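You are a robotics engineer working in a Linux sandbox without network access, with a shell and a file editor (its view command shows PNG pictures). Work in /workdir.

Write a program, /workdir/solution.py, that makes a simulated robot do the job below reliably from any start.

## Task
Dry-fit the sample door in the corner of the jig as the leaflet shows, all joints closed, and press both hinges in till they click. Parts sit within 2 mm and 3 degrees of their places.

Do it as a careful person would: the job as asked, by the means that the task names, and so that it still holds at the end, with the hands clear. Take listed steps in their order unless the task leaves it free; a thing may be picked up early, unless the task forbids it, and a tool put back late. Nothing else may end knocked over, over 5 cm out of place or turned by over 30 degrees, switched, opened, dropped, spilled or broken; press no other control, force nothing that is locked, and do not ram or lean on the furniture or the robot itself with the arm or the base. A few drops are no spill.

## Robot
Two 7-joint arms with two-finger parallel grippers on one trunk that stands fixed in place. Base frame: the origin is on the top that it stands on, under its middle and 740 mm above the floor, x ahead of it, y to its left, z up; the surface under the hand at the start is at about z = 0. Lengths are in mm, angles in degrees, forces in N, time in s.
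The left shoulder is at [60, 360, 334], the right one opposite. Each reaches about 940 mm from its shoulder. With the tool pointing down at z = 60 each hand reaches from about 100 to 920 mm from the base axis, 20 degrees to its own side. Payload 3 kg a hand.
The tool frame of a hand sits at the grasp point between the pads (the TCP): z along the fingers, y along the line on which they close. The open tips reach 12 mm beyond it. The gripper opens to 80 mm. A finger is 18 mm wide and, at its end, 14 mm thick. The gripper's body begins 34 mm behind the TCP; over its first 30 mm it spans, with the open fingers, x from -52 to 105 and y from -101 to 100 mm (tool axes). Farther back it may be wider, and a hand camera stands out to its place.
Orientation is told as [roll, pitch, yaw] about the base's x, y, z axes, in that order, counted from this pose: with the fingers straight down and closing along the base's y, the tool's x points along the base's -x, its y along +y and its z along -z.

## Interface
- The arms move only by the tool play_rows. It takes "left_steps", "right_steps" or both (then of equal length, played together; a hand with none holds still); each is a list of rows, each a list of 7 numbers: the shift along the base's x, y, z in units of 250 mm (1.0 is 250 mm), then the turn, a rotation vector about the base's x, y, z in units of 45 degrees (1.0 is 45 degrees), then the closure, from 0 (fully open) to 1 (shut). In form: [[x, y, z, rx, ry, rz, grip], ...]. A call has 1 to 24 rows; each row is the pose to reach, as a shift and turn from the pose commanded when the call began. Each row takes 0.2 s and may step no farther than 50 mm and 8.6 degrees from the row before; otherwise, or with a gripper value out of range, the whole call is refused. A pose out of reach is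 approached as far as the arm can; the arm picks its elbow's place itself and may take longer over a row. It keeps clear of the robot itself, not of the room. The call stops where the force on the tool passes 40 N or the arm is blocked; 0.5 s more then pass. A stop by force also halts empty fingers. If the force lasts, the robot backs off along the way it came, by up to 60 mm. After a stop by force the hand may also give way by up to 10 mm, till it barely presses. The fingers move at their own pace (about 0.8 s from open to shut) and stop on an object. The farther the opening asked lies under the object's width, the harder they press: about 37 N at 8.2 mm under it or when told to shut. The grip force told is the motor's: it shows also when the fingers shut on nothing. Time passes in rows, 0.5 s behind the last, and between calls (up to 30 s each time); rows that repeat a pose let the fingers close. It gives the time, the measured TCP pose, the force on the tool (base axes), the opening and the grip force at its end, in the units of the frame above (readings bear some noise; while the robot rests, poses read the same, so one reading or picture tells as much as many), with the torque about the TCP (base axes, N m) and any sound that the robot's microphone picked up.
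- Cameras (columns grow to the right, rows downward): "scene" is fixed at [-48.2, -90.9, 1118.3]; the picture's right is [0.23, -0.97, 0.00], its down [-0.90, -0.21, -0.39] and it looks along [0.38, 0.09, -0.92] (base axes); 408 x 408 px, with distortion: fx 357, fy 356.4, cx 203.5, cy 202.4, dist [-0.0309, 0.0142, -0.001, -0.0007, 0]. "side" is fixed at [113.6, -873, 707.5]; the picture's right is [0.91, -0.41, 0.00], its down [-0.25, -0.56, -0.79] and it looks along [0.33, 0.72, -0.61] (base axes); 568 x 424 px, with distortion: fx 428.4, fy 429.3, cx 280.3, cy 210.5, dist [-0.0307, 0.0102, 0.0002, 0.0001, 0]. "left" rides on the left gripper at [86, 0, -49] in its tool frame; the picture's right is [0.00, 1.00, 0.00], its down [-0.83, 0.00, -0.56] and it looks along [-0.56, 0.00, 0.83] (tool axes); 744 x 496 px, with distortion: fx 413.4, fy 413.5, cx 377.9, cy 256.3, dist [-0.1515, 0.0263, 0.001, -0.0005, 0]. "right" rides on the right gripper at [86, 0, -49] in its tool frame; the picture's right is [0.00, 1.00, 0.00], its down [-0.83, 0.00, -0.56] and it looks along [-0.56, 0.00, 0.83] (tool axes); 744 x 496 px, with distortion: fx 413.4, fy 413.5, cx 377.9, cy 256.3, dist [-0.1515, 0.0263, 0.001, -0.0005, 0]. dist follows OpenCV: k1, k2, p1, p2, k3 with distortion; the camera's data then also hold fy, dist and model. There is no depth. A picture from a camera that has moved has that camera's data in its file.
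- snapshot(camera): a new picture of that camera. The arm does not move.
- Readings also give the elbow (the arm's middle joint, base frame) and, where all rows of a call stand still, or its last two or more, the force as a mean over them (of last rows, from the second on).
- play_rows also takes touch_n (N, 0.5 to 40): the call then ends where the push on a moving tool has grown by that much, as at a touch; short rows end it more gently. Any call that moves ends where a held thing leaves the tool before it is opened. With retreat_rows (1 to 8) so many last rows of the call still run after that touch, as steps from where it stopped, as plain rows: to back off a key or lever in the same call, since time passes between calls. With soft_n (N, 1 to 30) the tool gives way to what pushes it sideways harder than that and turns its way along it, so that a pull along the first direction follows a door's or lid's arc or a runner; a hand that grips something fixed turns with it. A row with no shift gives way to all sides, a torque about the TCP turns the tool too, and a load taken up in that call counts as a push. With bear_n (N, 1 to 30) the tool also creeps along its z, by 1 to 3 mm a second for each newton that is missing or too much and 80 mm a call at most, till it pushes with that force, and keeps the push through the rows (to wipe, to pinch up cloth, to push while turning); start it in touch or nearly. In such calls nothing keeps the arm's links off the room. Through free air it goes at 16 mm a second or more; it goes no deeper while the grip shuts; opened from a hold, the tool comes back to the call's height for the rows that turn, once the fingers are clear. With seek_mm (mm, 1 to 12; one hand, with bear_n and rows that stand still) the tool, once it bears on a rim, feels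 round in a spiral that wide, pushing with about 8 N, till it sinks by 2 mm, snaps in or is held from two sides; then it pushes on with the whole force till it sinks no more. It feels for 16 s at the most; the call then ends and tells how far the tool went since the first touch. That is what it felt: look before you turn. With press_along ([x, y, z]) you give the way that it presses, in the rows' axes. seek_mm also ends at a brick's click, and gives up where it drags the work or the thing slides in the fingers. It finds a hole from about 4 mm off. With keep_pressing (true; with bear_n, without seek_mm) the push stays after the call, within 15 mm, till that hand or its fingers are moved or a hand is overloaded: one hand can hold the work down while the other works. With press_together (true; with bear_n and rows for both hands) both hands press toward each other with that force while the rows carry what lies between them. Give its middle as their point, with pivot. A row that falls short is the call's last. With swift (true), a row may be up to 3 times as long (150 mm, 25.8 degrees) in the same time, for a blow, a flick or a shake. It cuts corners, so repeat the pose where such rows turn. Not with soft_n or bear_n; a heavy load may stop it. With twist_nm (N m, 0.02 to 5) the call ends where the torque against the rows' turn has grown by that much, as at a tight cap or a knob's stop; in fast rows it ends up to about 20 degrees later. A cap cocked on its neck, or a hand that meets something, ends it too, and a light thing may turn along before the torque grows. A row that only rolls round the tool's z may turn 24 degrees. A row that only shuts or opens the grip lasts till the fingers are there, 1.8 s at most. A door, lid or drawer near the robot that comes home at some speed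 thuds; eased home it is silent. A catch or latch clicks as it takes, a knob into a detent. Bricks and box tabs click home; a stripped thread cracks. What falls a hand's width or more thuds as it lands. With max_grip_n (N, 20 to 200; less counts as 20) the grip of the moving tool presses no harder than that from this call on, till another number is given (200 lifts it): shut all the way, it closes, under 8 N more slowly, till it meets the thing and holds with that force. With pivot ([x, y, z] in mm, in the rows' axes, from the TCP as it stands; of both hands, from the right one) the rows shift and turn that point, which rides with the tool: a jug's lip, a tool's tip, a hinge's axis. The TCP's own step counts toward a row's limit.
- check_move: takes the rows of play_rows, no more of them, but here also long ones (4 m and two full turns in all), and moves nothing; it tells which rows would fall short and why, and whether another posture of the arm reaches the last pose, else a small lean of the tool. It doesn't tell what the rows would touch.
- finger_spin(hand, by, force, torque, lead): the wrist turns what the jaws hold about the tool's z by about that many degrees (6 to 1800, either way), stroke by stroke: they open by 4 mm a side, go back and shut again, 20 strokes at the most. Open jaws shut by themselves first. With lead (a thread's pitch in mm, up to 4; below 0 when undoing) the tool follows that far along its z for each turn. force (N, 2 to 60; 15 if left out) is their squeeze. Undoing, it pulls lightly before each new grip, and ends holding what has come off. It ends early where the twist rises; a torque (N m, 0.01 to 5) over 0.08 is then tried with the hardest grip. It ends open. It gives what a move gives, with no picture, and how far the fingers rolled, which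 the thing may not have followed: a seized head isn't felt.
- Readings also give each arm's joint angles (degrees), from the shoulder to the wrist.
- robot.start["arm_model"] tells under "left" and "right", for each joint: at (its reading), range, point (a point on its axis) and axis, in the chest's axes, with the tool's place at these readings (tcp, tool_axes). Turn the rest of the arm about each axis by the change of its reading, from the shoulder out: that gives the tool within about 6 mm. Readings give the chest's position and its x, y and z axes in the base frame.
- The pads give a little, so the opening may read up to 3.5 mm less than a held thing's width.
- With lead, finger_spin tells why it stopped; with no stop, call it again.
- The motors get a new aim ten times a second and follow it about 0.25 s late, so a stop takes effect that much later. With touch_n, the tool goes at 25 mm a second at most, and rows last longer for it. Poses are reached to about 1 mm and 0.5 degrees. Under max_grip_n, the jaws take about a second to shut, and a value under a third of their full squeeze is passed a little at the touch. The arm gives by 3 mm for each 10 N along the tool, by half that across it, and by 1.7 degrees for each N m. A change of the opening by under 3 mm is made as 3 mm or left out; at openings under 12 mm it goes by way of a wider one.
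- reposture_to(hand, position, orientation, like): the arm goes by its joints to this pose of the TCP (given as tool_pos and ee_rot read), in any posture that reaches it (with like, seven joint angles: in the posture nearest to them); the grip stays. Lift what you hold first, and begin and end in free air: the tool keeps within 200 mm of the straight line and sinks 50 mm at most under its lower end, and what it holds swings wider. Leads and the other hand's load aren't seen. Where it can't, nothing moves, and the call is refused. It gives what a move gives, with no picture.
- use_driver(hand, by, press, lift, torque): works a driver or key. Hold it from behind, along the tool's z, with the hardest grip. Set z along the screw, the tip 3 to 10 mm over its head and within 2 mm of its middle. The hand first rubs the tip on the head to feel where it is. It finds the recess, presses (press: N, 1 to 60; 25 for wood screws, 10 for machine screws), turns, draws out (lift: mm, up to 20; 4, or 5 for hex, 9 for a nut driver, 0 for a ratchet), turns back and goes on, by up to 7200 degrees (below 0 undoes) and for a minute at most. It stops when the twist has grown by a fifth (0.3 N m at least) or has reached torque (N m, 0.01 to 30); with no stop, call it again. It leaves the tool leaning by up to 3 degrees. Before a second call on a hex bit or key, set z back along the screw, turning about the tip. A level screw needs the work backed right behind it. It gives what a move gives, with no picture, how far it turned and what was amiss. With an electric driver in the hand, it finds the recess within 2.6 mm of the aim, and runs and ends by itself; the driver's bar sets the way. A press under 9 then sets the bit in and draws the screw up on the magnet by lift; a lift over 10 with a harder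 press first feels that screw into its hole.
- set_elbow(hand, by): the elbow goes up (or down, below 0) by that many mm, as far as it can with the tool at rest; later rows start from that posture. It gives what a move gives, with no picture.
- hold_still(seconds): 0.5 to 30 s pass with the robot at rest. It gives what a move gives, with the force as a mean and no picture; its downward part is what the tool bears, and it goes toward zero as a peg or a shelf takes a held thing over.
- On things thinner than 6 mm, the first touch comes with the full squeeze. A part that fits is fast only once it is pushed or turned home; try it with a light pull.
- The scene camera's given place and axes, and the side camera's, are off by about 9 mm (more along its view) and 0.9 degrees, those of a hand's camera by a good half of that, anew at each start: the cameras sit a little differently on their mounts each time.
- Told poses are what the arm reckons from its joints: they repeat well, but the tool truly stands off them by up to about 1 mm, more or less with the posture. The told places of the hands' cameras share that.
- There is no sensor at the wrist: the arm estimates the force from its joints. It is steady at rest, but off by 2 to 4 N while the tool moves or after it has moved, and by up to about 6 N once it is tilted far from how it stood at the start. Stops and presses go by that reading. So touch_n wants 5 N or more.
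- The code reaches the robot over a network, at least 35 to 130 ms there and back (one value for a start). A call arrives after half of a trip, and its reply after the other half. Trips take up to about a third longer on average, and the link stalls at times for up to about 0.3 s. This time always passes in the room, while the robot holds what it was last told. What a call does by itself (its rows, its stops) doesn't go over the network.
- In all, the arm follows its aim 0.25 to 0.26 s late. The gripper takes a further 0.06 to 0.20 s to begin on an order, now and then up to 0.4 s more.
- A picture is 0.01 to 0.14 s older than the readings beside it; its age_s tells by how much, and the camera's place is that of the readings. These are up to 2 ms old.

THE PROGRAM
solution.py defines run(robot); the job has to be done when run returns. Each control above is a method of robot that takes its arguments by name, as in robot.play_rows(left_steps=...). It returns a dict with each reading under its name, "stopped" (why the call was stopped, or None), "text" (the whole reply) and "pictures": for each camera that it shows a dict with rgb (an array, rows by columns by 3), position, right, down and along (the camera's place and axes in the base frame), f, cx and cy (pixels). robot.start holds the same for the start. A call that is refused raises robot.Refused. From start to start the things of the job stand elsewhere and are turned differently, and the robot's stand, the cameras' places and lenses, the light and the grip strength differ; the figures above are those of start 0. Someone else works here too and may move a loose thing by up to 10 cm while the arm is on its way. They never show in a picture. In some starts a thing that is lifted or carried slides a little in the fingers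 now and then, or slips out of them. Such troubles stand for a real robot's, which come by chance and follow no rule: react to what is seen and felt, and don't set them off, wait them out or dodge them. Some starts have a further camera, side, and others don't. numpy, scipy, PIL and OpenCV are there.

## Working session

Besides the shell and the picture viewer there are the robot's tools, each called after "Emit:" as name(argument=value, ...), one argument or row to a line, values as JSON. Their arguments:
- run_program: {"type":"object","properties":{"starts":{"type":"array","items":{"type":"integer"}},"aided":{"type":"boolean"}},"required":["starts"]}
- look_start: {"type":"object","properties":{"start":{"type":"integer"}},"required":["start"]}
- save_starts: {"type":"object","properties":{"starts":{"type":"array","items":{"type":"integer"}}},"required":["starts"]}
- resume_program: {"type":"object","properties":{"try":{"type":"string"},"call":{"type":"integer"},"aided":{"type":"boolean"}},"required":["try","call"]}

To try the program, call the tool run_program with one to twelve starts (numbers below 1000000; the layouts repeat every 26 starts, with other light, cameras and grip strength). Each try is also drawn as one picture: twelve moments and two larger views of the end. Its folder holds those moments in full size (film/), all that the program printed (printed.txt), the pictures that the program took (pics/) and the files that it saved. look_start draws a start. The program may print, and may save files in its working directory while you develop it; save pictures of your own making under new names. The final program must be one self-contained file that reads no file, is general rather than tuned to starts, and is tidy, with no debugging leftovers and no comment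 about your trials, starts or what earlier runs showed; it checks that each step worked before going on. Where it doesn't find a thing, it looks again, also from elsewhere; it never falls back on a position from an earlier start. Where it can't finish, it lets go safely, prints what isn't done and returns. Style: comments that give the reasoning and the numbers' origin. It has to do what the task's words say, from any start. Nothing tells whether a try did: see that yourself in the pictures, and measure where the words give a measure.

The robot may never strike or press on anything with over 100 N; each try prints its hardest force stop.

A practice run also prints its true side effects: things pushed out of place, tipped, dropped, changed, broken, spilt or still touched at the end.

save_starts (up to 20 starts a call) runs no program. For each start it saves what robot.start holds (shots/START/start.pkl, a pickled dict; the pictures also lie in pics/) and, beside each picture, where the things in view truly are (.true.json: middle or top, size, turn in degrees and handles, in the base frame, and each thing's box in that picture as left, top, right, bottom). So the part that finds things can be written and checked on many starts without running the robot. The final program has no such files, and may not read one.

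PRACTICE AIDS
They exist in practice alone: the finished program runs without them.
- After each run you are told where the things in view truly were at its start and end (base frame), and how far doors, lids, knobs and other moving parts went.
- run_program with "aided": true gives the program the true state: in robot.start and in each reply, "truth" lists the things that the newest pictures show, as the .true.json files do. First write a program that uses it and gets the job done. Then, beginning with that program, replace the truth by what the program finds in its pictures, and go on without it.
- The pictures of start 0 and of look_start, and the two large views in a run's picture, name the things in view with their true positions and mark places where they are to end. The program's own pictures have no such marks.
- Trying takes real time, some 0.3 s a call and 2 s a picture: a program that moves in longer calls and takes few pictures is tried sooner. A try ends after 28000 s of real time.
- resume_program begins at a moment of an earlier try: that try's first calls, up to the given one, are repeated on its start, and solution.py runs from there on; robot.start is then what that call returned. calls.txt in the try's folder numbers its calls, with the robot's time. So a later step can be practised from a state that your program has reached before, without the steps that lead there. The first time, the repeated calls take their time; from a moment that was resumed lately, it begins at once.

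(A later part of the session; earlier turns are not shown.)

```bash
cd /workdir; cat dev/p0_head.py dev/p1_motion.py dev/p2_vision.py
```

```text
import itertools
import math

import cv2
import numpy as np
from scipy.ndimage import map_coordinates
from scipy.optimize import least_squares
from scipy.spatial.transform import Rotation


class Trouble(Exception):
    """A step did not go as planned; whoever catches it looks again or gives up."""


# ---------------------------------------------------------------------------------------------
# Rotations
# ---------------------------------------------------------------------------------------------

def turn(axis, degrees):
    """Rotation matrix (or a stack of them) about x, y or z (0, 1, 2)."""
    cos, sin = np.cos(np.radians(degrees)), np.sin(np.radians(degrees))
    i, j = (axis + 1) % 3, (axis + 2) % 3
    out = np.zeros(np.shape(degrees) + (3, 3))
    out[..., axis, axis] = 1
    out[..., i, i] = out[..., j, j] = cos
    out[..., j, i], out[..., i, j] = sin, -sin
    return out


def apply(rot, vec):
    return np.einsum("...ij,...j->...i", rot, vec)


def vec(*values):
    return np.array(values, float)


def wrap(degrees, period=360.0):
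    return (degrees + period / 2) % period - period / 2


UP = vec(0, 0, 1)
TOOL_DOWN = np.diag([-1.0, 1.0, -1.0])      # the tool's axes at roll = pitch = yaw = 0


def tool_axes(yaw, pitch=0.0, roll=0.0):
    """The fingers close across the heading `yaw` and the camera looks along it. A positive
    pitch leans the wrist forward along the heading."""
    return turn(2, yaw) @ turn(1, pitch) @ turn(0, roll) @ TOOL_DOWN


class Pose:
    """A rigid placement: origin `p` and axes `R` (columns) in a parent frame."""

    def __init__(self, p, R):
        self.p, self.R = np.array(p, float), np.array(R, float)

    @staticmethod
    def flat(x, y, z, yaw):
        return Pose((x, y, z), turn(2, yaw))

    def __call__(self, points):
        return np.asarray(points, float) @ self.R.T + self.p

    def __mul__(self, other):
        return Pose(self(other.p), self.R @ other.R)

    def inverse(self):
        return Pose(-self.R.T @ self.p, self.R.T)

    def shifted(self, by):
        return Pose(self.p + by, self.R)

    @property
    def yaw(self):
        return math.degrees(math.atan2(self.R[1, 0], self.R[0, 0]))


# ---------------------------------------------------------------------------------------------
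# Arms
# ---------------------------------------------------------------------------------------------

# Link vectors with all joints at zero (arm straight up), worked out from robot.start["arm_model"]:
# shoulder to elbow, elbow to wrist, wrist to TCP. The joints turn about z, y, z, y, z, y, z.
UPPER_ARM, FOREARM, HAND = vec(82.5, 0, 316), vec(-82.5, 0, 384), vec(-88, 0, 207)
TIP = 12.0                                  # the finger tips lie this far beyond the TCP
FINGER_WIDTH, FINGER_THICK = 18.0, 14.0
FULL_GAP = 80.0

# Balls that cover an arm: (link, x, y, z, radius). Links 0 to 3 count from the shoulder, 4 from
# the elbow, 5 from the wrist, 7 from the TCP. The hand's come from the robot's description.
BALLS = np.array([
    (0, 0, 0, -270, 80), (0, -70, 0, -270, 80), (0, 0, 0, -180, 60), (0, 0, 0, -110, 60),
    (1, 0, 62, 0, 62), (1, 0, -62, 0, 62), (1, 0, 0, 0, 60), (2, 0, 0, 90, 60),
    (2, 0, 0, 160, 58), (2, 0, 0, 230, 58), (3, 82, 55, 316, 58), (3, 82, -55, 316, 58),
    (4, -82, 0, 100, 58), (4, -82, 0, 170, 56), (5, 0, 70, -130, 35), (5, 0, -70, -130, 35),
    (5, 0, 70, -70, 40), (5, 0, -70, -70, 40), (5, 0, 60, 0, 52), (5, 0, -60, 0, 52),
    (7, 0, 0, -235, 48), (7, 0, 0, -185, 48), (7, 0, 0, -130, 50), (7, 0, 70, -66, 33),
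    (7, 0, -70, -66, 33), (7, 0, 25, -66, 33), (7, 0, -25, -66, 33), (7, 86, 0, -52, 24),
    (7, 55, 0, -85, 18), (7, -32, 0, -60, 24), (7, -48, -48, -135, 30), (7, 0, 95, -115, 12),
    (7, 0, 46, -14, 12), (7, 0, -46, -14, 12)], float)
BALL_LINK, BALL_AT, BALL_RADIUS = BALLS[:, 0].astype(int), BALLS[:, 1:4], BALLS[:, 4]
FINGER_BALLS = 2                            # the last two: they are meant to come near things
# The camera post stands on the base's origin, with a thicker foot.
POST = np.array([(10, 0, 60, 75)] + [(0, 0, z, 40) for z in range(150, 900, 60)], float)


class Room:
    """What the arms have to keep off. The robot avoids only itself."""

    def __init__(self):
        self.solids = {}                    # name: convex body as (outward normals, offsets)

    def set_box(self, name, pose, low, high, cuts=()):
        """A box in the frame `pose`, less the half spaces `cuts` (normal, point on the plane)."""
        faces = [(-axis, low) for axis in np.eye(3)] + [(axis, high) for axis in np.eye(3)]
        faces += list(cuts)
        normals = np.array([pose.R @ n / np.linalg.norm(n) for n, _ in faces])
        self.solids[name] = normals, (normals * pose([at for _, at in faces])).sum(1)

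    def distance(self, points):
        out = np.full(points.shape[:-1], 500.0)
        for normals, offsets in self.solids.values():
            out = np.minimum(out, (points @ normals.T - offsets).max(-1))
        return out


class Arm:
    """One arm. Long moves go through planned joint postures, since many parts lie so near a
    shoulder that only a folded wrist reaches them; short ones are straight rows. Poses count in
    `frame`, which is the base's until the arm has seen the jig and the jig's from then on."""

    def __init__(self, robot, name, room):
        self.robot, self.name, self.room = robot, name, room
        self.side = 1 if name == "left" else -1
        self.shoulder = vec(60, 360 * self.side, 334)
        self.signs = vec(-self.side, 1, -self.side, 1, -self.side, 1, -self.side)
        self.low, self.high = np.array(robot.start["arm_model"][name]["range"], float).T
        self.other = None
        self.load = np.zeros((0, 3))        # outline points of what is held, in tool axes
        self.frame = Pose.flat(0, 0, 0, 0)
        self.mount = np.zeros(6)            # the hand camera's error of seat, see View
        self.read(robot.start)
        self.aim = self.pose
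        self.closure = float(np.clip(1 - self.gap / FULL_GAP, 0, 1))

    def read(self, reply):
        roll, pitch, yaw = reply[self.name + "_ee_rot"]
        self.pose = self.frame.inverse() * Pose(reply[self.name + "_tool_pos"], tool_axes(yaw, pitch, roll))
        self.joints = np.array(reply[self.name + "_joint angles"], float)
        self.force = np.array(reply[self.name + "_ft_force"], float) @ self.frame.R
        self.gap = reply[self.name + "_finger_gap"]
        self.reply = reply

    def shift_frame(self, to):
        self.frame, self.aim = self.frame * to, to.inverse() * self.aim
        self.read(self.reply)

    # -- kinematics ---------------------------------------------------------------------------

    def frames(self, joints):
        """Axes and origins of the links 0 to 7 for a stack of postures."""
        angles = joints * self.signs
        axes = [np.broadcast_to(np.eye(3), joints.shape[:-1] + (3, 3))]
        for j in range(7):
            axes.append(axes[-1] @ turn(1 if j % 2 else 2, angles[..., j]))
        shoulder = self.shoulder + 0 * joints[..., :3]
        elbow = shoulder + axes[3] @ UPPER_ARM
        wrist = elbow + axes[4] @ FOREARM
        origins = [shoulder] * 4 + [elbow, wrist, wrist, wrist + axes[6] @ HAND]
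        return np.stack(axes, -3), np.stack(origins, -2)

    def tool_at(self, joints):
        axes, origins = self.frames(joints)
        return Pose(origins[7], axes[7])

    def balls(self, joints):
        axes, origins = self.frames(joints)
        return origins[..., BALL_LINK, :] + apply(axes[..., BALL_LINK, :, :], BALL_AT)

    def postures(self, pose):
        """All postures that give a pose, NaN where there is none. The last joint is stepped
        through its range; it fixes the wrist point, and the rest follows in closed form, with
        two choices at the wrist and two at the shoulder. A row keeps its meaning between poses."""
        pose = self.frame * pose
        q7 = np.arange(self.low[6] + 4, self.high[6] - 3, 4.0) * self.signs[6]
        axes6 = pose.R @ turn(2, -q7)
        reach = pose.p - axes6 @ HAND - self.shoulder
        upper, fore = np.linalg.norm(UPPER_ARM), np.linalg.norm(FOREARM)
        kink = math.asin(UPPER_ARM[0] / upper) - math.asin(FOREARM[0] / fore)
        found = []
        with np.errstate(invalid="ignore", divide="ignore"):
            q4 = np.degrees(kink + np.arccos(((reach ** 2).sum(1) - upper ** 2 - fore ** 2)
                                             / (2 * upper * fore)))
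            in4 = turn(1, -q4) @ UPPER_ARM + FOREARM
            in6 = apply(axes6.transpose(0, 2, 1), reach)
            spread = np.arccos(in4[:, 2] / np.hypot(in6[:, 0], in6[:, 2]))
            for wrist in (1, -1):
                q6 = wrap(np.degrees(np.arctan2(-in6[:, 0], in6[:, 2]) + wrist * spread) - 90) + 90
                in5 = apply(turn(1, q6), in6)
                q5 = np.degrees(np.arctan2(-in5[:, 1] / in4[:, 0], in5[:, 0] / in4[:, 0]))
                m = axes6 @ turn(1, -q6) @ turn(2, -q5) @ turn(1, -q4)
                for s in (1, -1):
                    first = np.c_[np.arctan2(s * m[:, 1, 2], s * m[:, 0, 2]),
                                  s * np.arccos(m[:, 2, 2]),
                                  np.arctan2(s * m[:, 2, 1], -s * m[:, 2, 0])]
                    found.append(np.c_[np.degrees(first), q4, q5, q6, q7] * self.signs)
        return np.vstack(found)

    def clearances(self, joints):
        """Free distance to the robot's own parts, and to the table and the room's solids."""
        balls = self.balls(joints)
        near, far, moving = BALL_LINK <= 2, BALL_LINK >= 5, BALL_LINK >= 2
        own = np.linalg.norm(balls[:, near, None] - balls[:, None, far], axis=-1)
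        own = (own - BALL_RADIUS[near, None] - BALL_RADIUS[far]).min((1, 2))
        fixed = np.vstack([POST, np.c_[self.other.balls(self.other.joints), BALL_RADIUS]])
        rest = np.linalg.norm(balls[:, moving, None] - fixed[:, :3], axis=-1)
        rest = (rest - BALL_RADIUS[moving, None] - fixed[:, 3]).min((1, 2))
        room = self.room.distance(balls[:, moving]) - BALL_RADIUS[moving]
        table = (balls[:, moving, 2] - BALL_RADIUS[moving])[:, :-FINGER_BALLS]
        return np.minimum(own, rest), np.minimum(room.min(1), table.min(1))

    def strain(self, joints):
        """How awkward postures are: near a joint's end or near a collision; inf if impossible."""
        margin = np.minimum(joints - self.low, self.high - joints).min(1)
        out = np.full(len(joints), np.inf)
        ok = margin > 2
        if ok.any():
            own, room = self.clearances(joints[ok])
            cost = (np.maximum(0, 1 - margin[ok] / 16) ** 2 * 12
                    + np.maximum(0, 1 - own / 55) ** 2 * 16
                    + np.maximum(0, 1 - room / 25) ** 2 * 10)
            out[ok] = np.where((own > 5) & (room > 3), cost, np.inf)
        return out

    def choices(self, poses):
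        """Postures for the first of some nearby poses from which rows reach the others too,
        as (costs, postures), best first."""
        stack = np.stack([self.postures(pose) for pose in poses])
        swing = np.abs(stack - stack[0]).max((0, 2))
        inside = ((stack > self.low + 2) & (stack < self.high - 2)).all((0, 2)) & (swing < 70)
        if not inside.any():
            return [], []
        stack, swing = stack[:, inside], swing[inside]
        first = stack[0]
        cost = np.max([self.strain(joints) for joints in stack], 0)
        # An upright elbow and an unfolded wrist leave rows the most freedom.
        cost += (first[:, 2] / 70) ** 2 + (first[:, 4] / 110) ** 2 + (swing / 50) ** 2
        cost += np.abs(first - self.joints).max(1) / 200
        order = np.argsort(cost)[:np.isfinite(cost).sum()]
        return cost[order], first[order]

    def cost(self, poses):
        costs, _ = self.choices(poses)
        return costs[0] if len(costs) else np.inf

    # -- long moves ---------------------------------------------------------------------------

    def leg_costs(self, starts, ends, floor, steps=14):
        """Costs of straight joint moves. Finger tips and load stay above `floor`; with a load
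        a low way is the better one, so that a slip is a short fall."""
        share = np.linspace(0, 1, steps)[None, :, None]
        joints = (starts[:, None] * (1 - share) + ends[:, None] * share).reshape(-1, 7)
        own, room = self.clearances(joints)
        axes, origins = self.frames(joints)
        outline = np.vstack([self.load, [(0, 50, TIP), (0, -50, TIP)]])
        points = origins[:, 7, None] + outline @ axes[:, 7].transpose(0, 2, 1)
        height = points[..., 2].min(1)
        room = np.minimum(room, self.room.distance(points).min(1))
        if len(self.load):
            fixed = np.vstack([POST] + [np.c_[arm.balls(arm.joints), BALL_RADIUS][part]
                                        for arm, part in ((self, BALL_LINK == 0),
                                                          (self.other, slice(None)))])
            apart = np.linalg.norm(points[:, :, None] - fixed[:, :3], axis=-1) - fixed[:, 3]
            room = np.minimum(room, apart.min((1, 2)))
        own, room, height = (v.reshape(len(starts), steps) for v in (own, room, height))
        tight = np.maximum(0, 1 - own / 40) ** 2 * 8 + np.maximum(0, 1 - room / 30) ** 2 * 12
        cost = np.abs(ends - starts).max(1) / 100 + tight.mean(1)
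        if len(self.load):
            lean = np.degrees(np.arccos(np.clip(axes[:, 7, 2] @ self.aim.R[2], -1, 1)))
            cost += height.mean(1) / 60 + lean.reshape(-1, steps).mean(1) / 30
        free = (own.min(1) > 3) & (room.min(1) > 2) & (height.min(1) >= floor)
        return np.where(free, cost, np.inf)

    def route(self, goal, floor, tries):
        """Postures to pass on the way to `goal`: none, or up to two drawn at random."""
        start = self.joints
        direct = self.leg_costs(start[None], goal[None], floor, 40)[0]
        rng = np.random.default_rng(tries)
        if tries == 0 and np.isfinite(direct) and (direct < 2.5 or not len(self.load)):
            return [goal]
        best, way = (direct if tries == 0 else np.inf), [goal]
        for scatter in (8, 20, 40):
            share = rng.uniform(0, 1, (160, 1))
            vias = start + share * (goal - start) + rng.normal(0, scatter, (160, 7))
            vias = np.clip(vias, self.low + 5, self.high - 5)
            out = self.leg_costs(np.tile(start, (160, 1)), vias, floor)
            back = self.leg_costs(vias, np.tile(goal, (160, 1)), floor)
            options = [((out[i] + back[i]) * 0.7, [vias[i]]) for i in range(160)]
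            if not np.isfinite(out + back).any():
                pairs = list(itertools.product(np.argsort(out)[:12], np.argsort(back)[:12]))
                middle = self.leg_costs(*(vias[list(k)] for k in zip(*pairs)), floor)
                options = [(out[i] + m + back[j], [vias[i], vias[j]])
                           for (i, j), m in zip(pairs, middle)]
< truncated lines 305-418 >
...1, 1) if arm else ():
            # The fingers stand in a hand camera's picture; they flare out towards their roots.
            inner = arm.gap / 2 - 3
            box = np.vstack([corners((-12, inner, -8), (12, inner + 21, TIP + 3)),
                             corners((-12, inner, -28), (12, inner + 31, -20))]) * (1, side, 1)
            hull = cv2.convexHull(self.project(arm.pose(box)).round().astype(np.int32))
            cv2.fillConvexPoly(self.clear, hull, 0)

    @property
    def camera(self):
        seat = Rotation.from_rotvec(self.mount[3:], degrees=True).as_matrix()
        return self.told * Pose(self.mount[:3], seat)

    def project(self, points):
        camera = self.camera
        local = (points - camera.p) @ camera.R
        x, y = np.moveaxis(local[..., :2] / np.maximum(local[..., 2:], 1), -1, 0)
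        r2 = np.minimum(x * x + y * y, 3.0)  # the lens model holds only inside the picture
        k1, k2, p1, p2, k3 = self.dist
        gain = 1 + r2 * (k1 + r2 * (k2 + r2 * k3))
        return np.stack([x * gain + 2 * p1 * x * y + p2 * (r2 + 2 * x * x),
                         y * gain + 2 * p2 * x * y + p1 * (r2 + 2 * y * y)], -1) * self.focal + self.centre

    def sees(self, pixels):
        col = np.clip(pixels[..., 0], 0, self.clear.shape[1] - 1).astype(int)
        row = np.clip(pixels[..., 1], 0, self.clear.shape[0] - 1).astype(int)
        return self.clear[row, col] > 0

    def colours(self, pixels):
        flat = pixels.reshape(-1, 2)[:, ::-1].T
        values = [map_coordinates(self.rgb[..., c], flat, order=1, mode="nearest") for c in range(3)]
        return np.stack(values, -1).reshape(pixels.shape[:-1] + (3,))

    def warmth(self, points):
        """Log of red over blue at some points: near 0 on the grey paint, 0.5 and more on wood."""
        colours = self.colours(self.project(points)) + 4
        return np.log(colours[..., 0] / colours[..., 2])

    def find_edges(self, points, along, outward, kind, reach):
        """For model points, the nearest marked edge within `reach` pixels across the model's own.
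        Paint and wood must be brighter inside; bare metal mirrors anything, so any step counts.
        Returns the edges' pixels, their normals and whether one was found."""
        pixels = self.project(points)
        tangent = self.project(points + along * 0.5) - pixels
        tangent /= np.linalg.norm(tangent, axis=1, keepdims=True) + 1e-9
        normal = tangent[:, ::-1] * (1, -1)
        normal *= np.sign(((self.project(points + outward * 0.5) - pixels) * normal).sum(1) + 1e-9)[:, None]
        offsets = np.arange(-reach - 1.5, reach + 1.51, 0.5)
        line = pixels[:, None] + normal[:, None] * offsets[:, None]
        profile = sum(self.colours(line + tangent[:, None] * s) for s in (-1.5, 0, 1.5)) / 3
        step = profile[:, :-4] - profile[:, 4:]
        step = np.linalg.norm(step, axis=-1) / 1.7 if kind == ANY else step[..., 2 if kind == BLUE else 0]
        offsets = offsets[2:-2]
        peak = (step[:, 1:-1] >= step[:, :-2]) & (step[:, 1:-1] >= step[:, 2:])
        # On metal the nearest fair step is the likeliest; on paint the top face's is the strongest.
        worth = np.maximum(step[:, 1:-1], 0) ** (0.5 if kind == ANY else 1)
        worth = worth * peak * np.exp(-0.5 * (offsets[1:-1] / reach) ** 2)
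        row, best = np.arange(len(points)), worth.argmax(1) + 1
        before, at, after = step[row, best - 1], step[row, best], step[row, best + 1]
        fine = np.clip(0.5 * (before - after) / (before - 2 * at + after - 1e-6), -1, 1)
        found = (worth.max(1) > 0) & (at > 3 + 0.035 * profile[row, best + 2].mean(-1))
        return pixels + normal * (offsets[best] + 0.5 * fine)[:, None], normal, found


class Prism:
    """A convex outline (anticlockwise in x, y) drawn from one height to another."""

    def __init__(self, outline, bottom, top):
        self.outline, self.bottom, self.top = np.array(outline, float), bottom, top
        run = np.roll(self.outline, -1, 0) - self.outline
        self.sides = np.c_[run[:, 1], -run[:, 0], 0 * run[:, 0]] / np.linalg.norm(run, axis=1)[:, None]
        self.normals = np.vstack([self.sides, UP, -UP])
        self.offsets = np.r_[(self.sides[:, :2] * self.outline).sum(1), top, -bottom]

    @staticmethod
    def box(x0, x1, y0, y1, bottom, top):
        return Prism([(x0, y0), (x1, y0), (x1, y1), (x0, y1)], bottom, top)

    @staticmethod
    def round(x, y, radius, bottom, top, sides=24):
        angle = np.arange(sides) * 2 * math.pi / sides
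        return Prism(np.c_[x + radius * np.cos(angle), y + radius * np.sin(angle)], bottom, top)

    def distance(self, points):
        return (points @ self.normals.T - self.offsets).max(-1)

    def hides(self, points, eye, grow):
        """Whether the lines from `points` to `eye` pass through this body, grown by `grow`."""
        start = points @ self.normals.T - self.offsets - grow
        slope = (eye - points) @ self.normals.T
        cross = -start / np.where(np.abs(slope) < 1e-9, 1e-9, slope)
        enter = np.where(slope < 0, cross, 0).max(1)
        return np.maximum(enter, 0) < np.minimum(np.where(slope >= 0, cross, 1).min(1), 1)

    def edges(self, spacing, rims="tb", uprights=False, sides=None, inward=False):
        """Sample rows: point, direction, the two faces' normals."""
        rows = []
        for i in range(len(self.outline)) if sides is None else sides:
            a, b = self.outline[i], self.outline[(i + 1) % len(self.outline)]
            side = -self.sides[i] if inward else self.sides[i]
            lines = [(np.r_[a, z], np.r_[b, z], face) for rim, z, face in
                     (("t", self.top, UP), ("b", self.bottom, -UP)) if rim in rims]
            if uprights:
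                lines.append((np.r_[a, self.bottom], np.r_[a, self.top], self.sides[i - 1]))
            for start, end, face in lines:
                length = np.linalg.norm(end - start)
                count = max(1, round(length / spacing), 4 if length > 14 else 0)
                for share in (np.arange(count) + 1) / (count + 1):
                    rows.append(np.r_[start + share * (end - start), (end - start) / length, side, face])
        return np.array(rows)


class Shape:
    """A thing's bodies and the groups of edges by which it is recognised. The groups named in
    `dark` are darker inside than outside."""

    def __init__(self, kind, bodies, edges, outline_only=False, dark=()):
        self.kind, self.bodies, self.outline_only = kind, bodies, outline_only
        table = np.vstack(edges)
        self.points, self.along, self.face, self.other_face = (table[:, i:i + 3] for i in (0, 3, 6, 9))
        self.group = np.concatenate([np.full(len(e), i) for i, e in enumerate(edges)])
        self.to_dark = self.face * np.where(np.isin(self.group, dark), -1, 1)[:, None]

    def shown(self, eye):
        """Which samples can be seen from `eye` (in the thing's own frame)."""
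        sight = eye - self.points
        first, second = (sight * self.face).sum(1) > 0, (sight * self.other_face).sum(1) > 0
        shown = first != second if self.outline_only else first | second
        for body in self.bodies:
            shown[shown] = ~body.hides(self.points[shown], eye, -0.15)
        return shown

    def samples(self, pose, view, covers=()):
        """Numbers of the samples that a view shows; `covers` are (pose, body) of things in the way.
        An edge that touches one of them counts as hidden too, as a closed joint shows no step."""
        eye = view.camera.p
        shown = self.shown(pose.inverse()(eye)) & view.sees(view.project(pose(self.points)))
        for place, body in covers:
            back = place.inverse()
            shown[shown] = ~body.hides(back(pose(self.points[shown])), back(eye), 1.5)
        return np.flatnonzero(shown)


ON_TABLE = (20, 20, 0, 0, 0, 10)            # how far a fit may shift (mm) and turn (degrees)


class Fit:
    """The pose at which a shape's edges best meet those in some views.

    `share` is the part of the shown edge samples that lie on an edge, `worst` the same for the
    poorest group. `slack` is how many mm the thing could be off along its worst-seen direction for
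    a pixel's error, so it is large if, say, neither end of a board was seen. With `mount`, the
    camera's seat is fitted too."""

    def __init__(self, shape, pose, views, free=ON_TABLE, covers=(), reaches=(9, 5, 3, 2, 2),
                 axes=np.eye(3), mount=None, kind=None):
        free = np.r_[free, (15, 15, 25, 2, 2, 2) if mount is not None else ()]
        loose = np.flatnonzero(free)

        def placed(values):
            change = np.zeros(len(free))
            change[loose] = values
            if mount is not None:
                mount[:] = change[6:]
            spin = Rotation.from_rotvec(axes @ change[3:6], degrees=True).as_matrix()
            return Pose(pose.p + axes @ change[:3], spin @ pose.R)

        def misses(values):
            at = placed(values)
            gaps = [((view.project(at(shape.points[k])) - pixels) * normal).sum(1)[found]
                    for view, k, pixels, normal, found in matches]
            return np.concatenate(gaps + [values / free[loose]])

        values = np.r_[np.zeros(6), mount if mount is not None else ()][loose]
        for reach in reaches:
            at, matches = placed(values), []
            for view in views:
                k = shape.samples(at, view, covers)
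                if len(k):
                    matches.append((view, k, *view.find_edges(
                        at(shape.points[k]), shape.along[k] @ at.R.T, shape.to_dark[k] @ at.R.T,
                        shape.kind if kind is None else kind, reach)))
            result = least_squares(misses, values, loss="cauchy", f_scale=reach / 4, max_nfev=15)
            values = result.x
        self.pose = placed(values)
        good = np.abs(result.fun[:-len(loose)]) < 1.0
        self.shown, self.hits = np.zeros((2, len(shape.points)))
        for _, k, _, _, _ in matches:
            self.shown[k] += 1
        if matches:
            np.add.at(self.hits, np.concatenate([k[found] for _, k, _, _, found in matches]), good)
        self.share = self.hits.sum() / max(self.shown.sum(), 20)
        shown, hits = np.bincount(shape.group, self.shown), np.bincount(shape.group, self.hits)
        self.worst = min(hits[shown > 5] / shown[shown > 5], default=0.0)
        shifts = result.jac[:-len(loose)][good][:, loose < 3]
        self.slack = math.sqrt(4 / max(np.linalg.eigvalsh(shifts.T @ shifts)[0], 1e-3))


class Plan:
    """Edges seen from above: pictures are laid onto level planes and their gradients averaged, so
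    that an edge adds up on the plane of its own height. Shapes are then slid over these planes."""

    def __init__(self, views, low, high, cell):
        self.views, self.cell = views, cell
        self.grid = np.stack(np.meshgrid(*(np.arange(a, b, cell) for a, b in zip(low, high)),
                                         indexing="ij"), -1)
        self.layers, self.channels = {}, {}

    def layer(self, kind, height):
        if (kind, height) not in self.layers:
            points = np.dstack([self.grid, np.full(self.grid.shape[:2], height)])
            parts = []
            for view in self.views:
                pixels = view.project(points).astype(np.float32)
                sight = view.camera.p - points
                weight = view.sees(pixels) * (sight[..., 2] / (sight ** 2).sum(-1) * 400) ** 4
                logs = np.log(cv2.remap(view.rgb, pixels, None, cv2.INTER_LINEAR) + 12)
                # Grey paint stands out from wood by being bluer as well as brighter.
                level = logs @ np.float32([(-0.55, 0, 1), (0.6, 0, 0), (0.3, 0.3, 0.3)][kind])
                level = cv2.GaussianBlur(level, (0, 0), 0.9)
                slope = np.dstack(np.gradient(level))
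                slope /= np.linalg.norm(slope, axis=-1, keepdims=True) + 0.025
                parts.append((slope, weight.astype(np.float32)))
            total = sum(weight for _, weight in parts) + 1e-3
            self.layers[kind, height] = [slope * (weight / total)[..., None] for slope, weight in parts]
        return self.layers[kind, height]

    def channel(self, kind, height, sector, pad):
        """How strongly there is an edge that faces one of 24 directions."""
        key = kind, height, sector % (12 if kind == ANY else 24), pad
        if key not in self.channels:
            normal = np.float32([math.cos(sector * math.pi / 12), math.sin(sector * math.pi / 12)])
            slopes = self.layer(kind, height)
            if kind == ANY:
                across = np.float32([-normal[1], normal[0]])
                value = sum(np.abs(s @ normal) - 0.8 * np.abs(s @ across) for s in slopes)
            else:
                value = -sum(slopes) @ normal
            self.channels[key] = np.pad(value, pad)
        return self.channels[key]

    def search(self, shape, rest, yaws, count):
        """The `count` best places, as (score, pose), for a shape that lies as `rest` does. Every
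        group of edges has to show: else a rail would match anywhere along a stile."""
        k, normals = np.arange(len(shape.points)), shape.to_dark @ rest.R.T
        if shape.kind == ANY:
            k = k[shape.shown(rest.inverse()(vec(3, 2, 900))) & (np.abs(shape.along @ rest.R[2]) < 0.8)]
            normals = np.cross(shape.along[k] @ rest.R.T, UP)
        points = rest(shape.points[k])
        facing = np.degrees(np.arctan2(normals[:, 1], normals[:, 0]))
        heights = np.round(points[:, 2] / 6.2) * 6.2
        pad = int(np.linalg.norm(points[:, :2], axis=1).max() / self.cell) + 2
        groups = [np.flatnonzero(shape.group[k] == g) for g in np.unique(shape.group[k])]
        groups = [members[::math.ceil(len(members) / 24)] for members in groups]
        rows, cols = self.grid.shape[:2]
        best, best_yaw = np.full((rows, cols), -1, np.float32), np.zeros((rows, cols))
        for yaw in yaws:
            steps = np.round((points @ turn(2, yaw).T)[:, :2] / self.cell).astype(int) + pad
            sums = np.zeros((len(groups), rows, cols), np.float32)
            for total, members in zip(sums, groups):
                for i in members:
                    channel = self.channel(shape.kind, heights[i], round((facing[i] + yaw) / 15), pad)
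                    total += channel[steps[i, 0]:steps[i, 0] + rows, steps[i, 1]:steps[i, 1] + cols]
                total /= len(members)
            score = 0.65 * sums.mean(0) + 0.35 * sums.min(0)
            better = score > best
            best[better], best_yaw[better] = score[better], yaw
        found = []
        for _ in range(count):
            at = np.unravel_index(best.argmax(), best.shape)
            found.append((float(best[at]), Pose.flat(*self.grid[at], 0, best_yaw[at]) * rest))
            best[np.linalg.norm(self.grid - self.grid[at], axis=-1) < 25] = -1
        return found
```

```bash
cd /workdir; cat dev/p3_things.py dev/p4_shop.py
```

```text
# ---------------------------------------------------------------------------------------------
# The things. All sizes were measured in calibrated hand-camera pictures.
# ---------------------------------------------------------------------------------------------

# The jig's frame has its origin on the table under the inner corner; x runs along the side
# fence (toward the robot), y along the back fence (to the right).
JIG_TOP, BATTEN_TOP, FENCE_TOP = 12.0, 18.6, 22.0
JIG_BODIES = [Prism.box(66, 192, 87, 103, JIG_TOP, BATTEN_TOP),
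              Prism.box(66, 192, 202, 218, JIG_TOP, BATTEN_TOP),
              Prism.box(-22, 0, -22, 335, 0, FENCE_TOP), Prism.box(0, 284, -22, 0, 0, FENCE_TOP),
              Prism.box(0, 284, 0, 335, 0, JIG_TOP)]
# Only edges that stand against what lies behind them are used; the board is darker than the table.
JIG = Shape(RED, JIG_BODIES, [
    JIG_BODIES[0].edges(8, "t"), JIG_BODIES[1].edges(8, "t"),
    JIG_BODIES[2].edges(10, "t", sides=(1,)), JIG_BODIES[3].edges(10, "t", sides=(2,)),
    JIG_BODIES[4].edges(12, "t", sides=(1, 2))], outline_only=True, dark=(4,))

# The leaflet is an A3 card that leans back behind the jig: x along its foot, y up its face.
LEAFLET_BODY = Prism.box(-210, 210, 0, 297, -1, 0)
LEAFLET = Shape(BLUE, [], [LEAFLET_BODY.edges(10, "t", sides=(side,)) for side in (0, 1, 3)])
LEAFLET_SLOPE = 63.0


class Kind:
    """A kind of part: its shape, its bounding box and the ways it may rest on a level face."""

    def __init__(self, name, shape, low, high, rests, laid_out_on=0.0):
        self.name, self.shape, self.rests, self.laid_out_on = name, shape, rests, laid_out_on
        self.low, self.high = vec(*low), vec(*high)
        self.length, self.width, self.thick = self.high - self.low
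        self.middle, self.corners = (self.low + self.high) / 2, corners(low, high)
        self.outline = np.vstack([self.middle + (self.corners - self.middle) * (share, 1, 1) for share in (1, 0.5)])
        self.body = Prism.box(low[0], high[0], low[1], high[1], low[2], high[2])


def board(name, length, width, thick, laid_out_on=0.0):
    """A board's frame lies in the middle of its top face, x along it, its groove toward -y."""
    body = Prism.box(-length / 2, length / 2, -width / 2, width / 2, -thick, 0)
    shape = Shape(BLUE, [body], [body.edges(4, "t", sides=(side,)) for side in range(4)])
    return Kind(name, shape, (-length / 2, -width / 2, -thick), (length / 2, width / 2, 0),
                [Pose.flat(0, 0, thick, 0)], laid_out_on)


BORED_STILE, PLAIN_STILE = board("bored stile", 305, 57, 19), board("plain stile", 305, 57, 19)
RAIL = board("rail", 143, 57, 19)           # without its tenons, which add 9 mm at each end
SLAT = board("slat", 209, 39.5, 6, laid_out_on=12)
DOOR_TOP, PANEL_TOP = JIG_TOP + RAIL.thick, BATTEN_TOP + SLAT.thick

# A hinge's frame: origin under the flange on the cup's axis, z up its arm, dowels toward -y.
CUP_DEPTH, ARM_WIDTH, ARM_MIDDLE, ARM_TOP = 11.5, 17.4, 11.7, 70.0
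HINGE_BODIES = [
    Prism([(-7.8, 4.6), (7.8, 4.6), (8.7, 5.5), (8.7, 18), (7.8, 18.9), (-7.8, 18.9), (-8.7, 18),
           (-8.7, 5.5)], 13, ARM_TOP),
    Prism([(-31.8, -14.2), (31.8, -14.2), (31.8, 3.3), (16.3, 18), (-16.3, 18), (-31.8, 3.3)], 0, 1),
    Prism.round(0, 0, 17.4, -CUP_DEPTH, 0), Prism.round(-24, -6, 4, -11, 0, 12),
    Prism.round(24, -6, 4, -11, 0, 12), Prism.box(-6.9, 6.9, 3.1, 13.2, 1, 13)]
HINGE_SHAPE = Shape(ANY, HINGE_BODIES, [
    np.vstack([HINGE_BODIES[0].edges(4, "tb", sides=(0, 2, 4, 6)), HINGE_BODIES[0].edges(4, "", True)]),
    np.vstack([HINGE_BODIES[1].edges(4), HINGE_BODIES[5].edges(3, "", True)]),
    np.vstack([body.edges(3.5, "b", True) for body in HINGE_BODIES[2:5]])], outline_only=True)
# It rests on the cup's rim and the arm's tip, stands on the cup, or lies on the arm's back.
HINGE = Kind("hinge", HINGE_SHAPE, (-32, -17.4, -CUP_DEPTH), (32, 19, ARM_TOP),
             [Pose((0, 0, z), turn(0, tilt)) for z, tilt in ((16.8, 107), (CUP_DEPTH, 0), (18.9, -90))])

# The bores of one hinge, in the frame of the hinge that sits in them.
BORES = Shape(BLUE, [], [Prism.round(x, y, radius, -12, 0, sides).edges(9, "t", inward=True) for x, y, radius, sides
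                         in ((0, 0, 17.75, 48), (-24, -6, 4.35, 12), (24, -6, 4.35, 12))])
SEATS = [Pose((x, 6, 0), np.eye(3)) for x in (-90, 90)]     # on the bored stile

# ---------------------------------------------------------------------------------------------
# Looking around: the jig, the cameras' calibration and the whereabouts of the parts
# ---------------------------------------------------------------------------------------------

JIG_MIDDLE = vec(135, 160, JIG_TOP)
JIG_CORNERS = corners((-22, -22, JIG_TOP), (284, 335, JIG_TOP))
AREA = vec(-280, -420), vec(440, 740)       # the clear table round the jig, in the jig's frame
SURVEY = [(260, -170), (30, -170), (-90, 500), (170, 500)]
NEEDED = {BORED_STILE: 1, PLAIN_STILE: 1, RAIL: 2, SLAT: 4, HINGE: 2}


class Thing:
    """A part, and its pose in the jig's frame when last seen or set down."""

    def __init__(self, kind, pose):
        self.kind, self.pose = kind, pose
        self.groove_known = kind in (SLAT, HINGE)

    def distance(self, points):
        return self.kind.body.distance(self.pose.inverse()(points))


def patch(middle, half_x, half_y):
    return middle + corners((-half_x, -half_y, 0), (half_x, half_y, 0))


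class Shop:
    """The two arms, what they have seen, and the looking that keeps this up to date."""

    def __init__(self, robot):
        self.robot, self.room = robot, Room()
        self.arms = [Arm(robot, name, self.room) for name in ("left", "right")]
        self.arms[0].other, self.arms[1].other = self.arms[::-1]
        self.busy = None                    # the arm at work; the other one is parked
        self.loose, self.fitted = [], []

    def park(self, arm, floor=70.0):
        """High up at the arm's own side, above anything that stands on the table."""
        arm.travel([arm.frame.inverse() * Pose((330, 600 * arm.side, 400), tool_axes(40 * arm.side))], floor)

    def use(self, arm):
        if self.busy not in (None, arm):
            self.park(self.busy)
        self.busy = arm

    def choose(self, options, arms=None):
        """Of options (penalty, groups of poses, anything), the one that an arm does most easily,
        as (arm, option). The poses of a group are reached from one another by rows."""
        best, least = None, np.inf
        for option in sorted(options, key=lambda option: option[0]):
            for arm in arms or self.arms:
                cost = option[0] + (0.7 if self.busy not in (None, arm) else 0.0)
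                for poses in option[1]:
                    # A stretched arm gives way more, and reaches across the other one's place.
                    cost += max(0, np.linalg.norm((arm.frame(poses[0].p) - arm.shoulder)[:2]) - 520) / 70
                    cost += arm.cost(poses) if cost < least else np.inf
                if cost < least:
                    best, least = (arm, option), cost
        if best is None:
            raise Trouble("no arm reaches there")
        return best

    # -- taking pictures ----------------------------------------------------------------------

    def snap(self, arm):
        return View(self.robot.snapshot(camera=arm.name)["pictures"][arm.name], arm)

    def look(self, points, eyes, arms=None, floor=70.0):
        """A picture of `points` from one of the places `eyes`; the earlier ones are preferred."""
        options = []
        for (rank, eye), yaw, pitch in itertools.product(enumerate(eyes), range(0, 360, 30), (0, 16, 32)):
            axes = tool_axes(yaw, pitch)
            x, y, z = ((points - eye) @ axes @ CAMERA_AXES).T
            # 1 is the picture's border, or the row where the fingers begin.
            off = max(np.abs(x / z).max() / 0.9, np.abs(y / z + 0.14).max() / 0.47)
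            if z.min() > 0 and off < 1.5:
                penalty = 0.8 * min(rank, 1) + off ** 2 + 15 * max(0, off - 1)
                options.append((penalty, [[Pose(eye - axes @ CAMERA_AT, axes)]]))
        arm, (_, (poses,)) = self.choose(options, arms)
        self.use(arm)
        arm.travel(poses, floor)
        return self.snap(arm)

    def look_down(self, points, height, arms=None, floor=70.0):
        middle = points.mean(0)
        eyes = [vec(*middle[:2], 0) + vec(x, y, 1) * height
                for x, y in ((0, 0), (0.3, 0), (-0.3, 0), (0, 0.3), (0, -0.3))]
        return self.look(points, eyes, arms, floor)

    def covers(self, but=None):
        """Bodies that may hide edges: the jig's and those of the fitted parts."""
        return ([(Pose.flat(0, 0, 0, 0), body) for body in JIG_BODIES[2:4]]
                + [(thing.pose, thing.kind.body) for thing in self.fitted if thing is not but])

    def anchor(self, view, thing=None):
        """Re-seat a picture on the jig that it shows: this takes the arm's own error of up to a
        millimetre out of what is measured in it."""
        covers = self.covers()[2:] + ([(thing.pose, thing.kind.body)] if thing else [])
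        fit = Fit(JIG, Pose.flat(0, 0, 0, 0), [view], (2, 2, 0, 0, 0, 0.5), covers, (4, 3, 2, 2))
        if fit.share > 0.6:
            view.told = fit.pose.inverse() * view.told

    # -- getting ready ------------------------------------------------------------------------

    def jig_in(self, views, low, high, yaw):
        (score, pose), = Plan(views, low, high, 4.0).search(JIG, Pose.flat(0, 0, 0, 0), yaw + np.arange(-30, 31, 3), 1)
        return pose if score > 0.25 else None

    def find_jig(self):
        """The jig's rough pose in the base frame: from the fixed camera, or else by the hands."""
        views = [View(self.robot.snapshot(camera="scene")["pictures"]["scene"])]
        for y in (200, -200, 550, -550, None):
            jig = self.jig_in(views, (-50, -1000), (900, 1000), 180)
            if jig:
                return jig
            if y:
                views.append(self.look_down(patch(vec(380, y, 0), 150, 250), 480, floor=340))
        raise Trouble("the jig is nowhere to be seen")

    def mark_room(self, frame, foot, half_width):
        """Tell the arms about the leaflet, and to keep above whatever is beyond the clear area."""
        face = (turn(0, LEAFLET_SLOPE) @ UP, (0, -3, 0))
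        self.room.set_box("leaflet", frame * foot, (-half_width, -3, 0), (half_width, 200, 270), [face])
        self.room.set_box("behind", frame, (-900, -900, 0), (AREA[0][0], 1500, 330))
        self.room.set_box("beside", frame, (-900, AREA[1][1], 0), (200, 1500, 270))

    def calibrate(self, arm):
        """A hand camera sits up to 15 mm and a degree off its told place. Seen with the wrist
        turned different ways, the jig gives both that error and its own pose; two views side by
        side tell the jig's turn from the camera's."""
        views = [self.look_down(JIG_CORNERS, 340, [arm], floor=120)]
        jig = self.jig_in(views, (-130, -130), (400, 450), 0)
        if jig is None:
            raise Trouble(f"the {arm.name} camera does not see the jig")
        wide = (24, 14, 8, 4, 2, 2)
        fit = Fit(JIG, jig, views, reaches=wide, mount=arm.mount)
        for yaw, aside in ((-120, 0), (-65, 0), (0, 140), (0, -140), (65, 0), (120, 0)):
            options = []
            for less, height in itertools.product((1, 0.8, 0.6), (190, 240)):
                axes = tool_axes(180 + yaw * less)
                eye = fit.pose(JIG_MIDDLE + (0, aside * less, 0)) - axes @ CAMERA_AXES[:, 2] * height / CAMERA_AXES[2, 2]
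                options.append((10 * (1 - less) + height / 200, [[Pose(eye - axes @ CAMERA_AT, axes)]]))
            try:
                arm.travel(self.choose(options, [arm])[1][1][0], 110)
            except Trouble:
                continue
            views.append(self.snap(arm))
            fit = Fit(JIG, fit.pose, views, reaches=wide, mount=arm.mount)
        if len(views) < 6 or fit.share < 0.8:
            raise Trouble(f"the {arm.name} camera could not be calibrated")
        arm.shift_frame(fit.pose)

    def find_leaflet(self):
        points = corners((-50, -110, 0), (-170, 420, 240))[[0, 2, 5, 7]]
        view = self.look(points, [vec(x, 155, 380) for x in (130, 60, 200)])
        rest = Pose((0, 0, 0), turn(0, LEAFLET_SLOPE))
        (_, pose), = Plan([view], (-320, -220), (20, 530), 4.0).search(LEAFLET, rest, range(78, 103, 2), 1)
        fit = Fit(LEAFLET, pose, [view], covers=self.covers())
        if fit.share > 0.5 and fit.slack < 1.5:
            self.mark_room(view.arm.frame, fit.pose * rest.inverse(), 213)

    def get_ready(self):
        for arm in self.arms:
            arm.move(arm.aim.shifted(UP * max(1, 400 - arm.aim.p[2])), 40)
        for arm in self.arms:
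            self.park(arm, 340)
        jig = self.find_jig()
        # Until the leaflet has been seen, a broad strip behind the back fence is kept clear.
        self.mark_room(jig, Pose.flat(-10, 160, 0, 90), 300)
        for arm in self.arms:
            arm.shift_frame(jig)
        for arm in list(self.arms):
            for attempt in range(3):
                try:
                    self.calibrate(arm)
                    break
                except Trouble:
                    arm.mount[:] = 0
            else:
                self.arms.remove(arm)       # the jig is out of this arm's reach
        if not self.arms:
            raise Trouble("neither hand camera could be calibrated")
        self.mark_room(self.arms[0].frame, Pose.flat(-40, 157, 0, 90), 270)
        self.find_leaflet()

    # -- finding parts ------------------------------------------------------------------------

    def bore_side(self, pose, views):
        """+1 or -1 if a stile has bores on that side of its middle line, 0 if it is plain."""
        spots = {side: pose([(x + dx, 18 * side, 0) for x in (-90, 90) for dx in (-5, 0, 5)]) for side in (1, -1)}
        plain = pose([(x, 0, 0) for x in range(-140, 141, 10)])
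        view = max(views, key=lambda view: view.sees(view.project(plain)).sum() - abs(view.camera.p[2]) / 1e3)
        for side, points in spots.items():
            points = points[view.sees(view.project(points))]
            if len(points) and np.median(view.warmth(points)) > np.median(view.warmth(plain)) + 0.25:
                return side
        return 0

    def sightings(self, kind, plan, floors, known):
        """Likely poses of a kind of part that lies on one of the heights `floors`, best first,
        leaving out the places of the things `known`."""
        yaws = range(0, 360, 6) if kind is HINGE else range(0, 180, 3)
        found = []
        for rest, floor in itertools.product(kind.rests, floors):
            for score, pose in plan.search(kind.shape, rest.shifted(UP * floor), yaws, 8):
                if score > 0.2:
                    fit = Fit(kind.shape, pose, plan.views, covers=self.covers(), reaches=(6, 4, 2))
                    found.append((score * (fit.share + fit.worst), fit.pose))
        things = []
        for worth, pose in sorted(found, key=lambda item: -item[0]):
            middle = pose(kind.middle)
            if kind in (BORED_STILE, PLAIN_STILE) and (kind is BORED_STILE) != bool(self.bore_side(pose, plan.views)):
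                continue
            if worth > 0.2 and all(other.distance(middle) > 3 for other in known + things):
                things.append(Thing(kind, pose))
        return things

    def survey(self, height=380):
        """Look over the whole table, and list the loose parts afresh."""
        views = []
        for x, y in SURVEY:
            try:
                views.append(self.look_down(patch(vec(x, y, 0), 120, 220), height))
            except Trouble:
                continue
        self.loose = []
        plan = Plan(views, *AREA, 2.5)
        for kind, count in NEEDED.items():
            count -= sum(thing.kind is kind for thing in self.fitted)
            if count:
                self.loose += self.sightings(kind, plan, [kind.laid_out_on], self.loose + self.fitted)[:count]
        self.mark_hinges()

    def mark_hinges(self, but=None):
        """Hinges are the only parts tall enough to be in the way of a gripper's body."""
        for k in range(NEEDED[HINGE]):
            self.room.solids.pop(("hinge", k), None)
        for k, thing in enumerate(t for t in self.loose + self.fitted if t.kind is HINGE and t is not but):
            self.room.set_box(("hinge", k), self.arms[0].frame * thing.pose, HINGE.low, HINGE.high)

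    def measure(self, thing, views, slack=1.6):
        """Fit a thing near its known pose; True, and the pose is kept, if it is really there.
        It is taken to rest as before unless another height or tilt fits clearly better."""
        kind, covers = thing.kind, self.covers(thing)
        level = best = Fit(kind.shape, thing.pose, views, ON_TABLE, covers)
        pose = level.pose
        if level.share < 0.93:
            roll = 5 if kind is HINGE or len(views) > 1 else 0.5
            free = Fit(kind.shape, pose, views, (10, 10, 10, roll, 5, 5), covers, axes=pose.R)
            if free.share > level.share + 0.08:
                best = free
                if np.abs(free.pose(kind.corners) - pose(kind.corners))[:, 2].max() > 3.5:
                    pose = free.pose
        share, worst = (0.5, 0.35) if kind is HINGE else (0.78, 0.45)
        if best.share > share and best.worst > worst and level.slack < slack:
            thing.pose = pose
            return True
        return False

    def look_at(self, thing, arms=None):
        points = thing.pose(thing.kind.corners)
        on_jig = JIG_BODIES[4].distance(vec(*points.mean(0)[:2], 5)) < 0
        height = 190 if thing.kind is HINGE else 260
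        view = self.look_down(points + (JIG_MIDDLE - points.mean(0)) * (0.3, 0.3, 0) * on_jig, height, arms)
        if on_jig:
            self.anchor(view, thing)
        return view

    def observe(self, thing):
        """Bring a thing's pose up to date, searching for it if it is not where it was."""
        if not self.measure(thing, [self.look_at(thing)]):
            self.search(thing)
        if not thing.groove_known:
            self.find_groove(thing)

    def search(self, thing):
        """Look for a thing that was moved or dropped: round its last place, then further out."""
        last, kind = thing.pose.p * (1, 1, 0), thing.kind
        others = [other for other in self.loose + self.fitted if other is not thing]
        for x, y in [last[:2], JIG_MIDDLE[:2], *SURVEY]:
            try:
                view = self.look_down(patch(vec(x, y, 0), 150, 220), 400)
            except Trouble:
                continue
            plan = Plan([view], np.maximum(AREA[0], (x - 300, y - 340)), np.minimum(AREA[1], (x + 300, y + 340)), 2.5)
            for found in self.sightings(kind, plan, (0, JIG_TOP, BATTEN_TOP, DOOR_TOP), others)[:3]:
                try:
                    close = self.look_at(found)
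                except Trouble:
                    continue
                if self.measure(found, [close]) or self.measure(found, [view, close]):
                    thing.pose, thing.groove_known = found.pose, found.groove_known
                    return
        raise Trouble(f"a {kind.name} is nowhere to be seen")

    def find_groove(self, thing):
        """Turn a board's frame so that -y is its grooved side. Seen at a slant, that side has a
        band of bare wood between two painted ones; the other side is painted all over."""
        votes = []
        for side in sorted((-1, 1), key=lambda side: -side * thing.pose.R[0, 1]):
            face = side * thing.kind.width / 2
            bands = [thing.pose([(x, face, z) for x in range(-50, 51, 5)]) for z in (-3, -10.5, -16)]
            eyes = [thing.pose((x, face + side * 105, 125)) for x in (0, 50, -50, 100, -100)]
            try:
                view = self.look(np.vstack(bands), eyes)
            except Trouble:
                continue
            seen = Thing(thing.kind, thing.pose)
            pose = seen.pose if self.measure(seen, [view]) else thing.pose
            upper, middle, lower = (np.median(view.warmth((pose * thing.pose.inverse())(band))) for band in bands)
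            print("   bands",side,round(upper,2),round(middle,2),round(lower,2))
            votes.append(side * (middle - (upper + lower) / 2 - 0.14))
            if abs(sum(votes)) > 0.09:
                break
        if not votes:
            raise Trouble(f"the sides of a {thing.kind.name} cannot be looked at")
        thing.pose = thing.pose * Pose.flat(0, 0, 0, 180 if sum(votes) > 0 else 0)
        thing.groove_known = True
```

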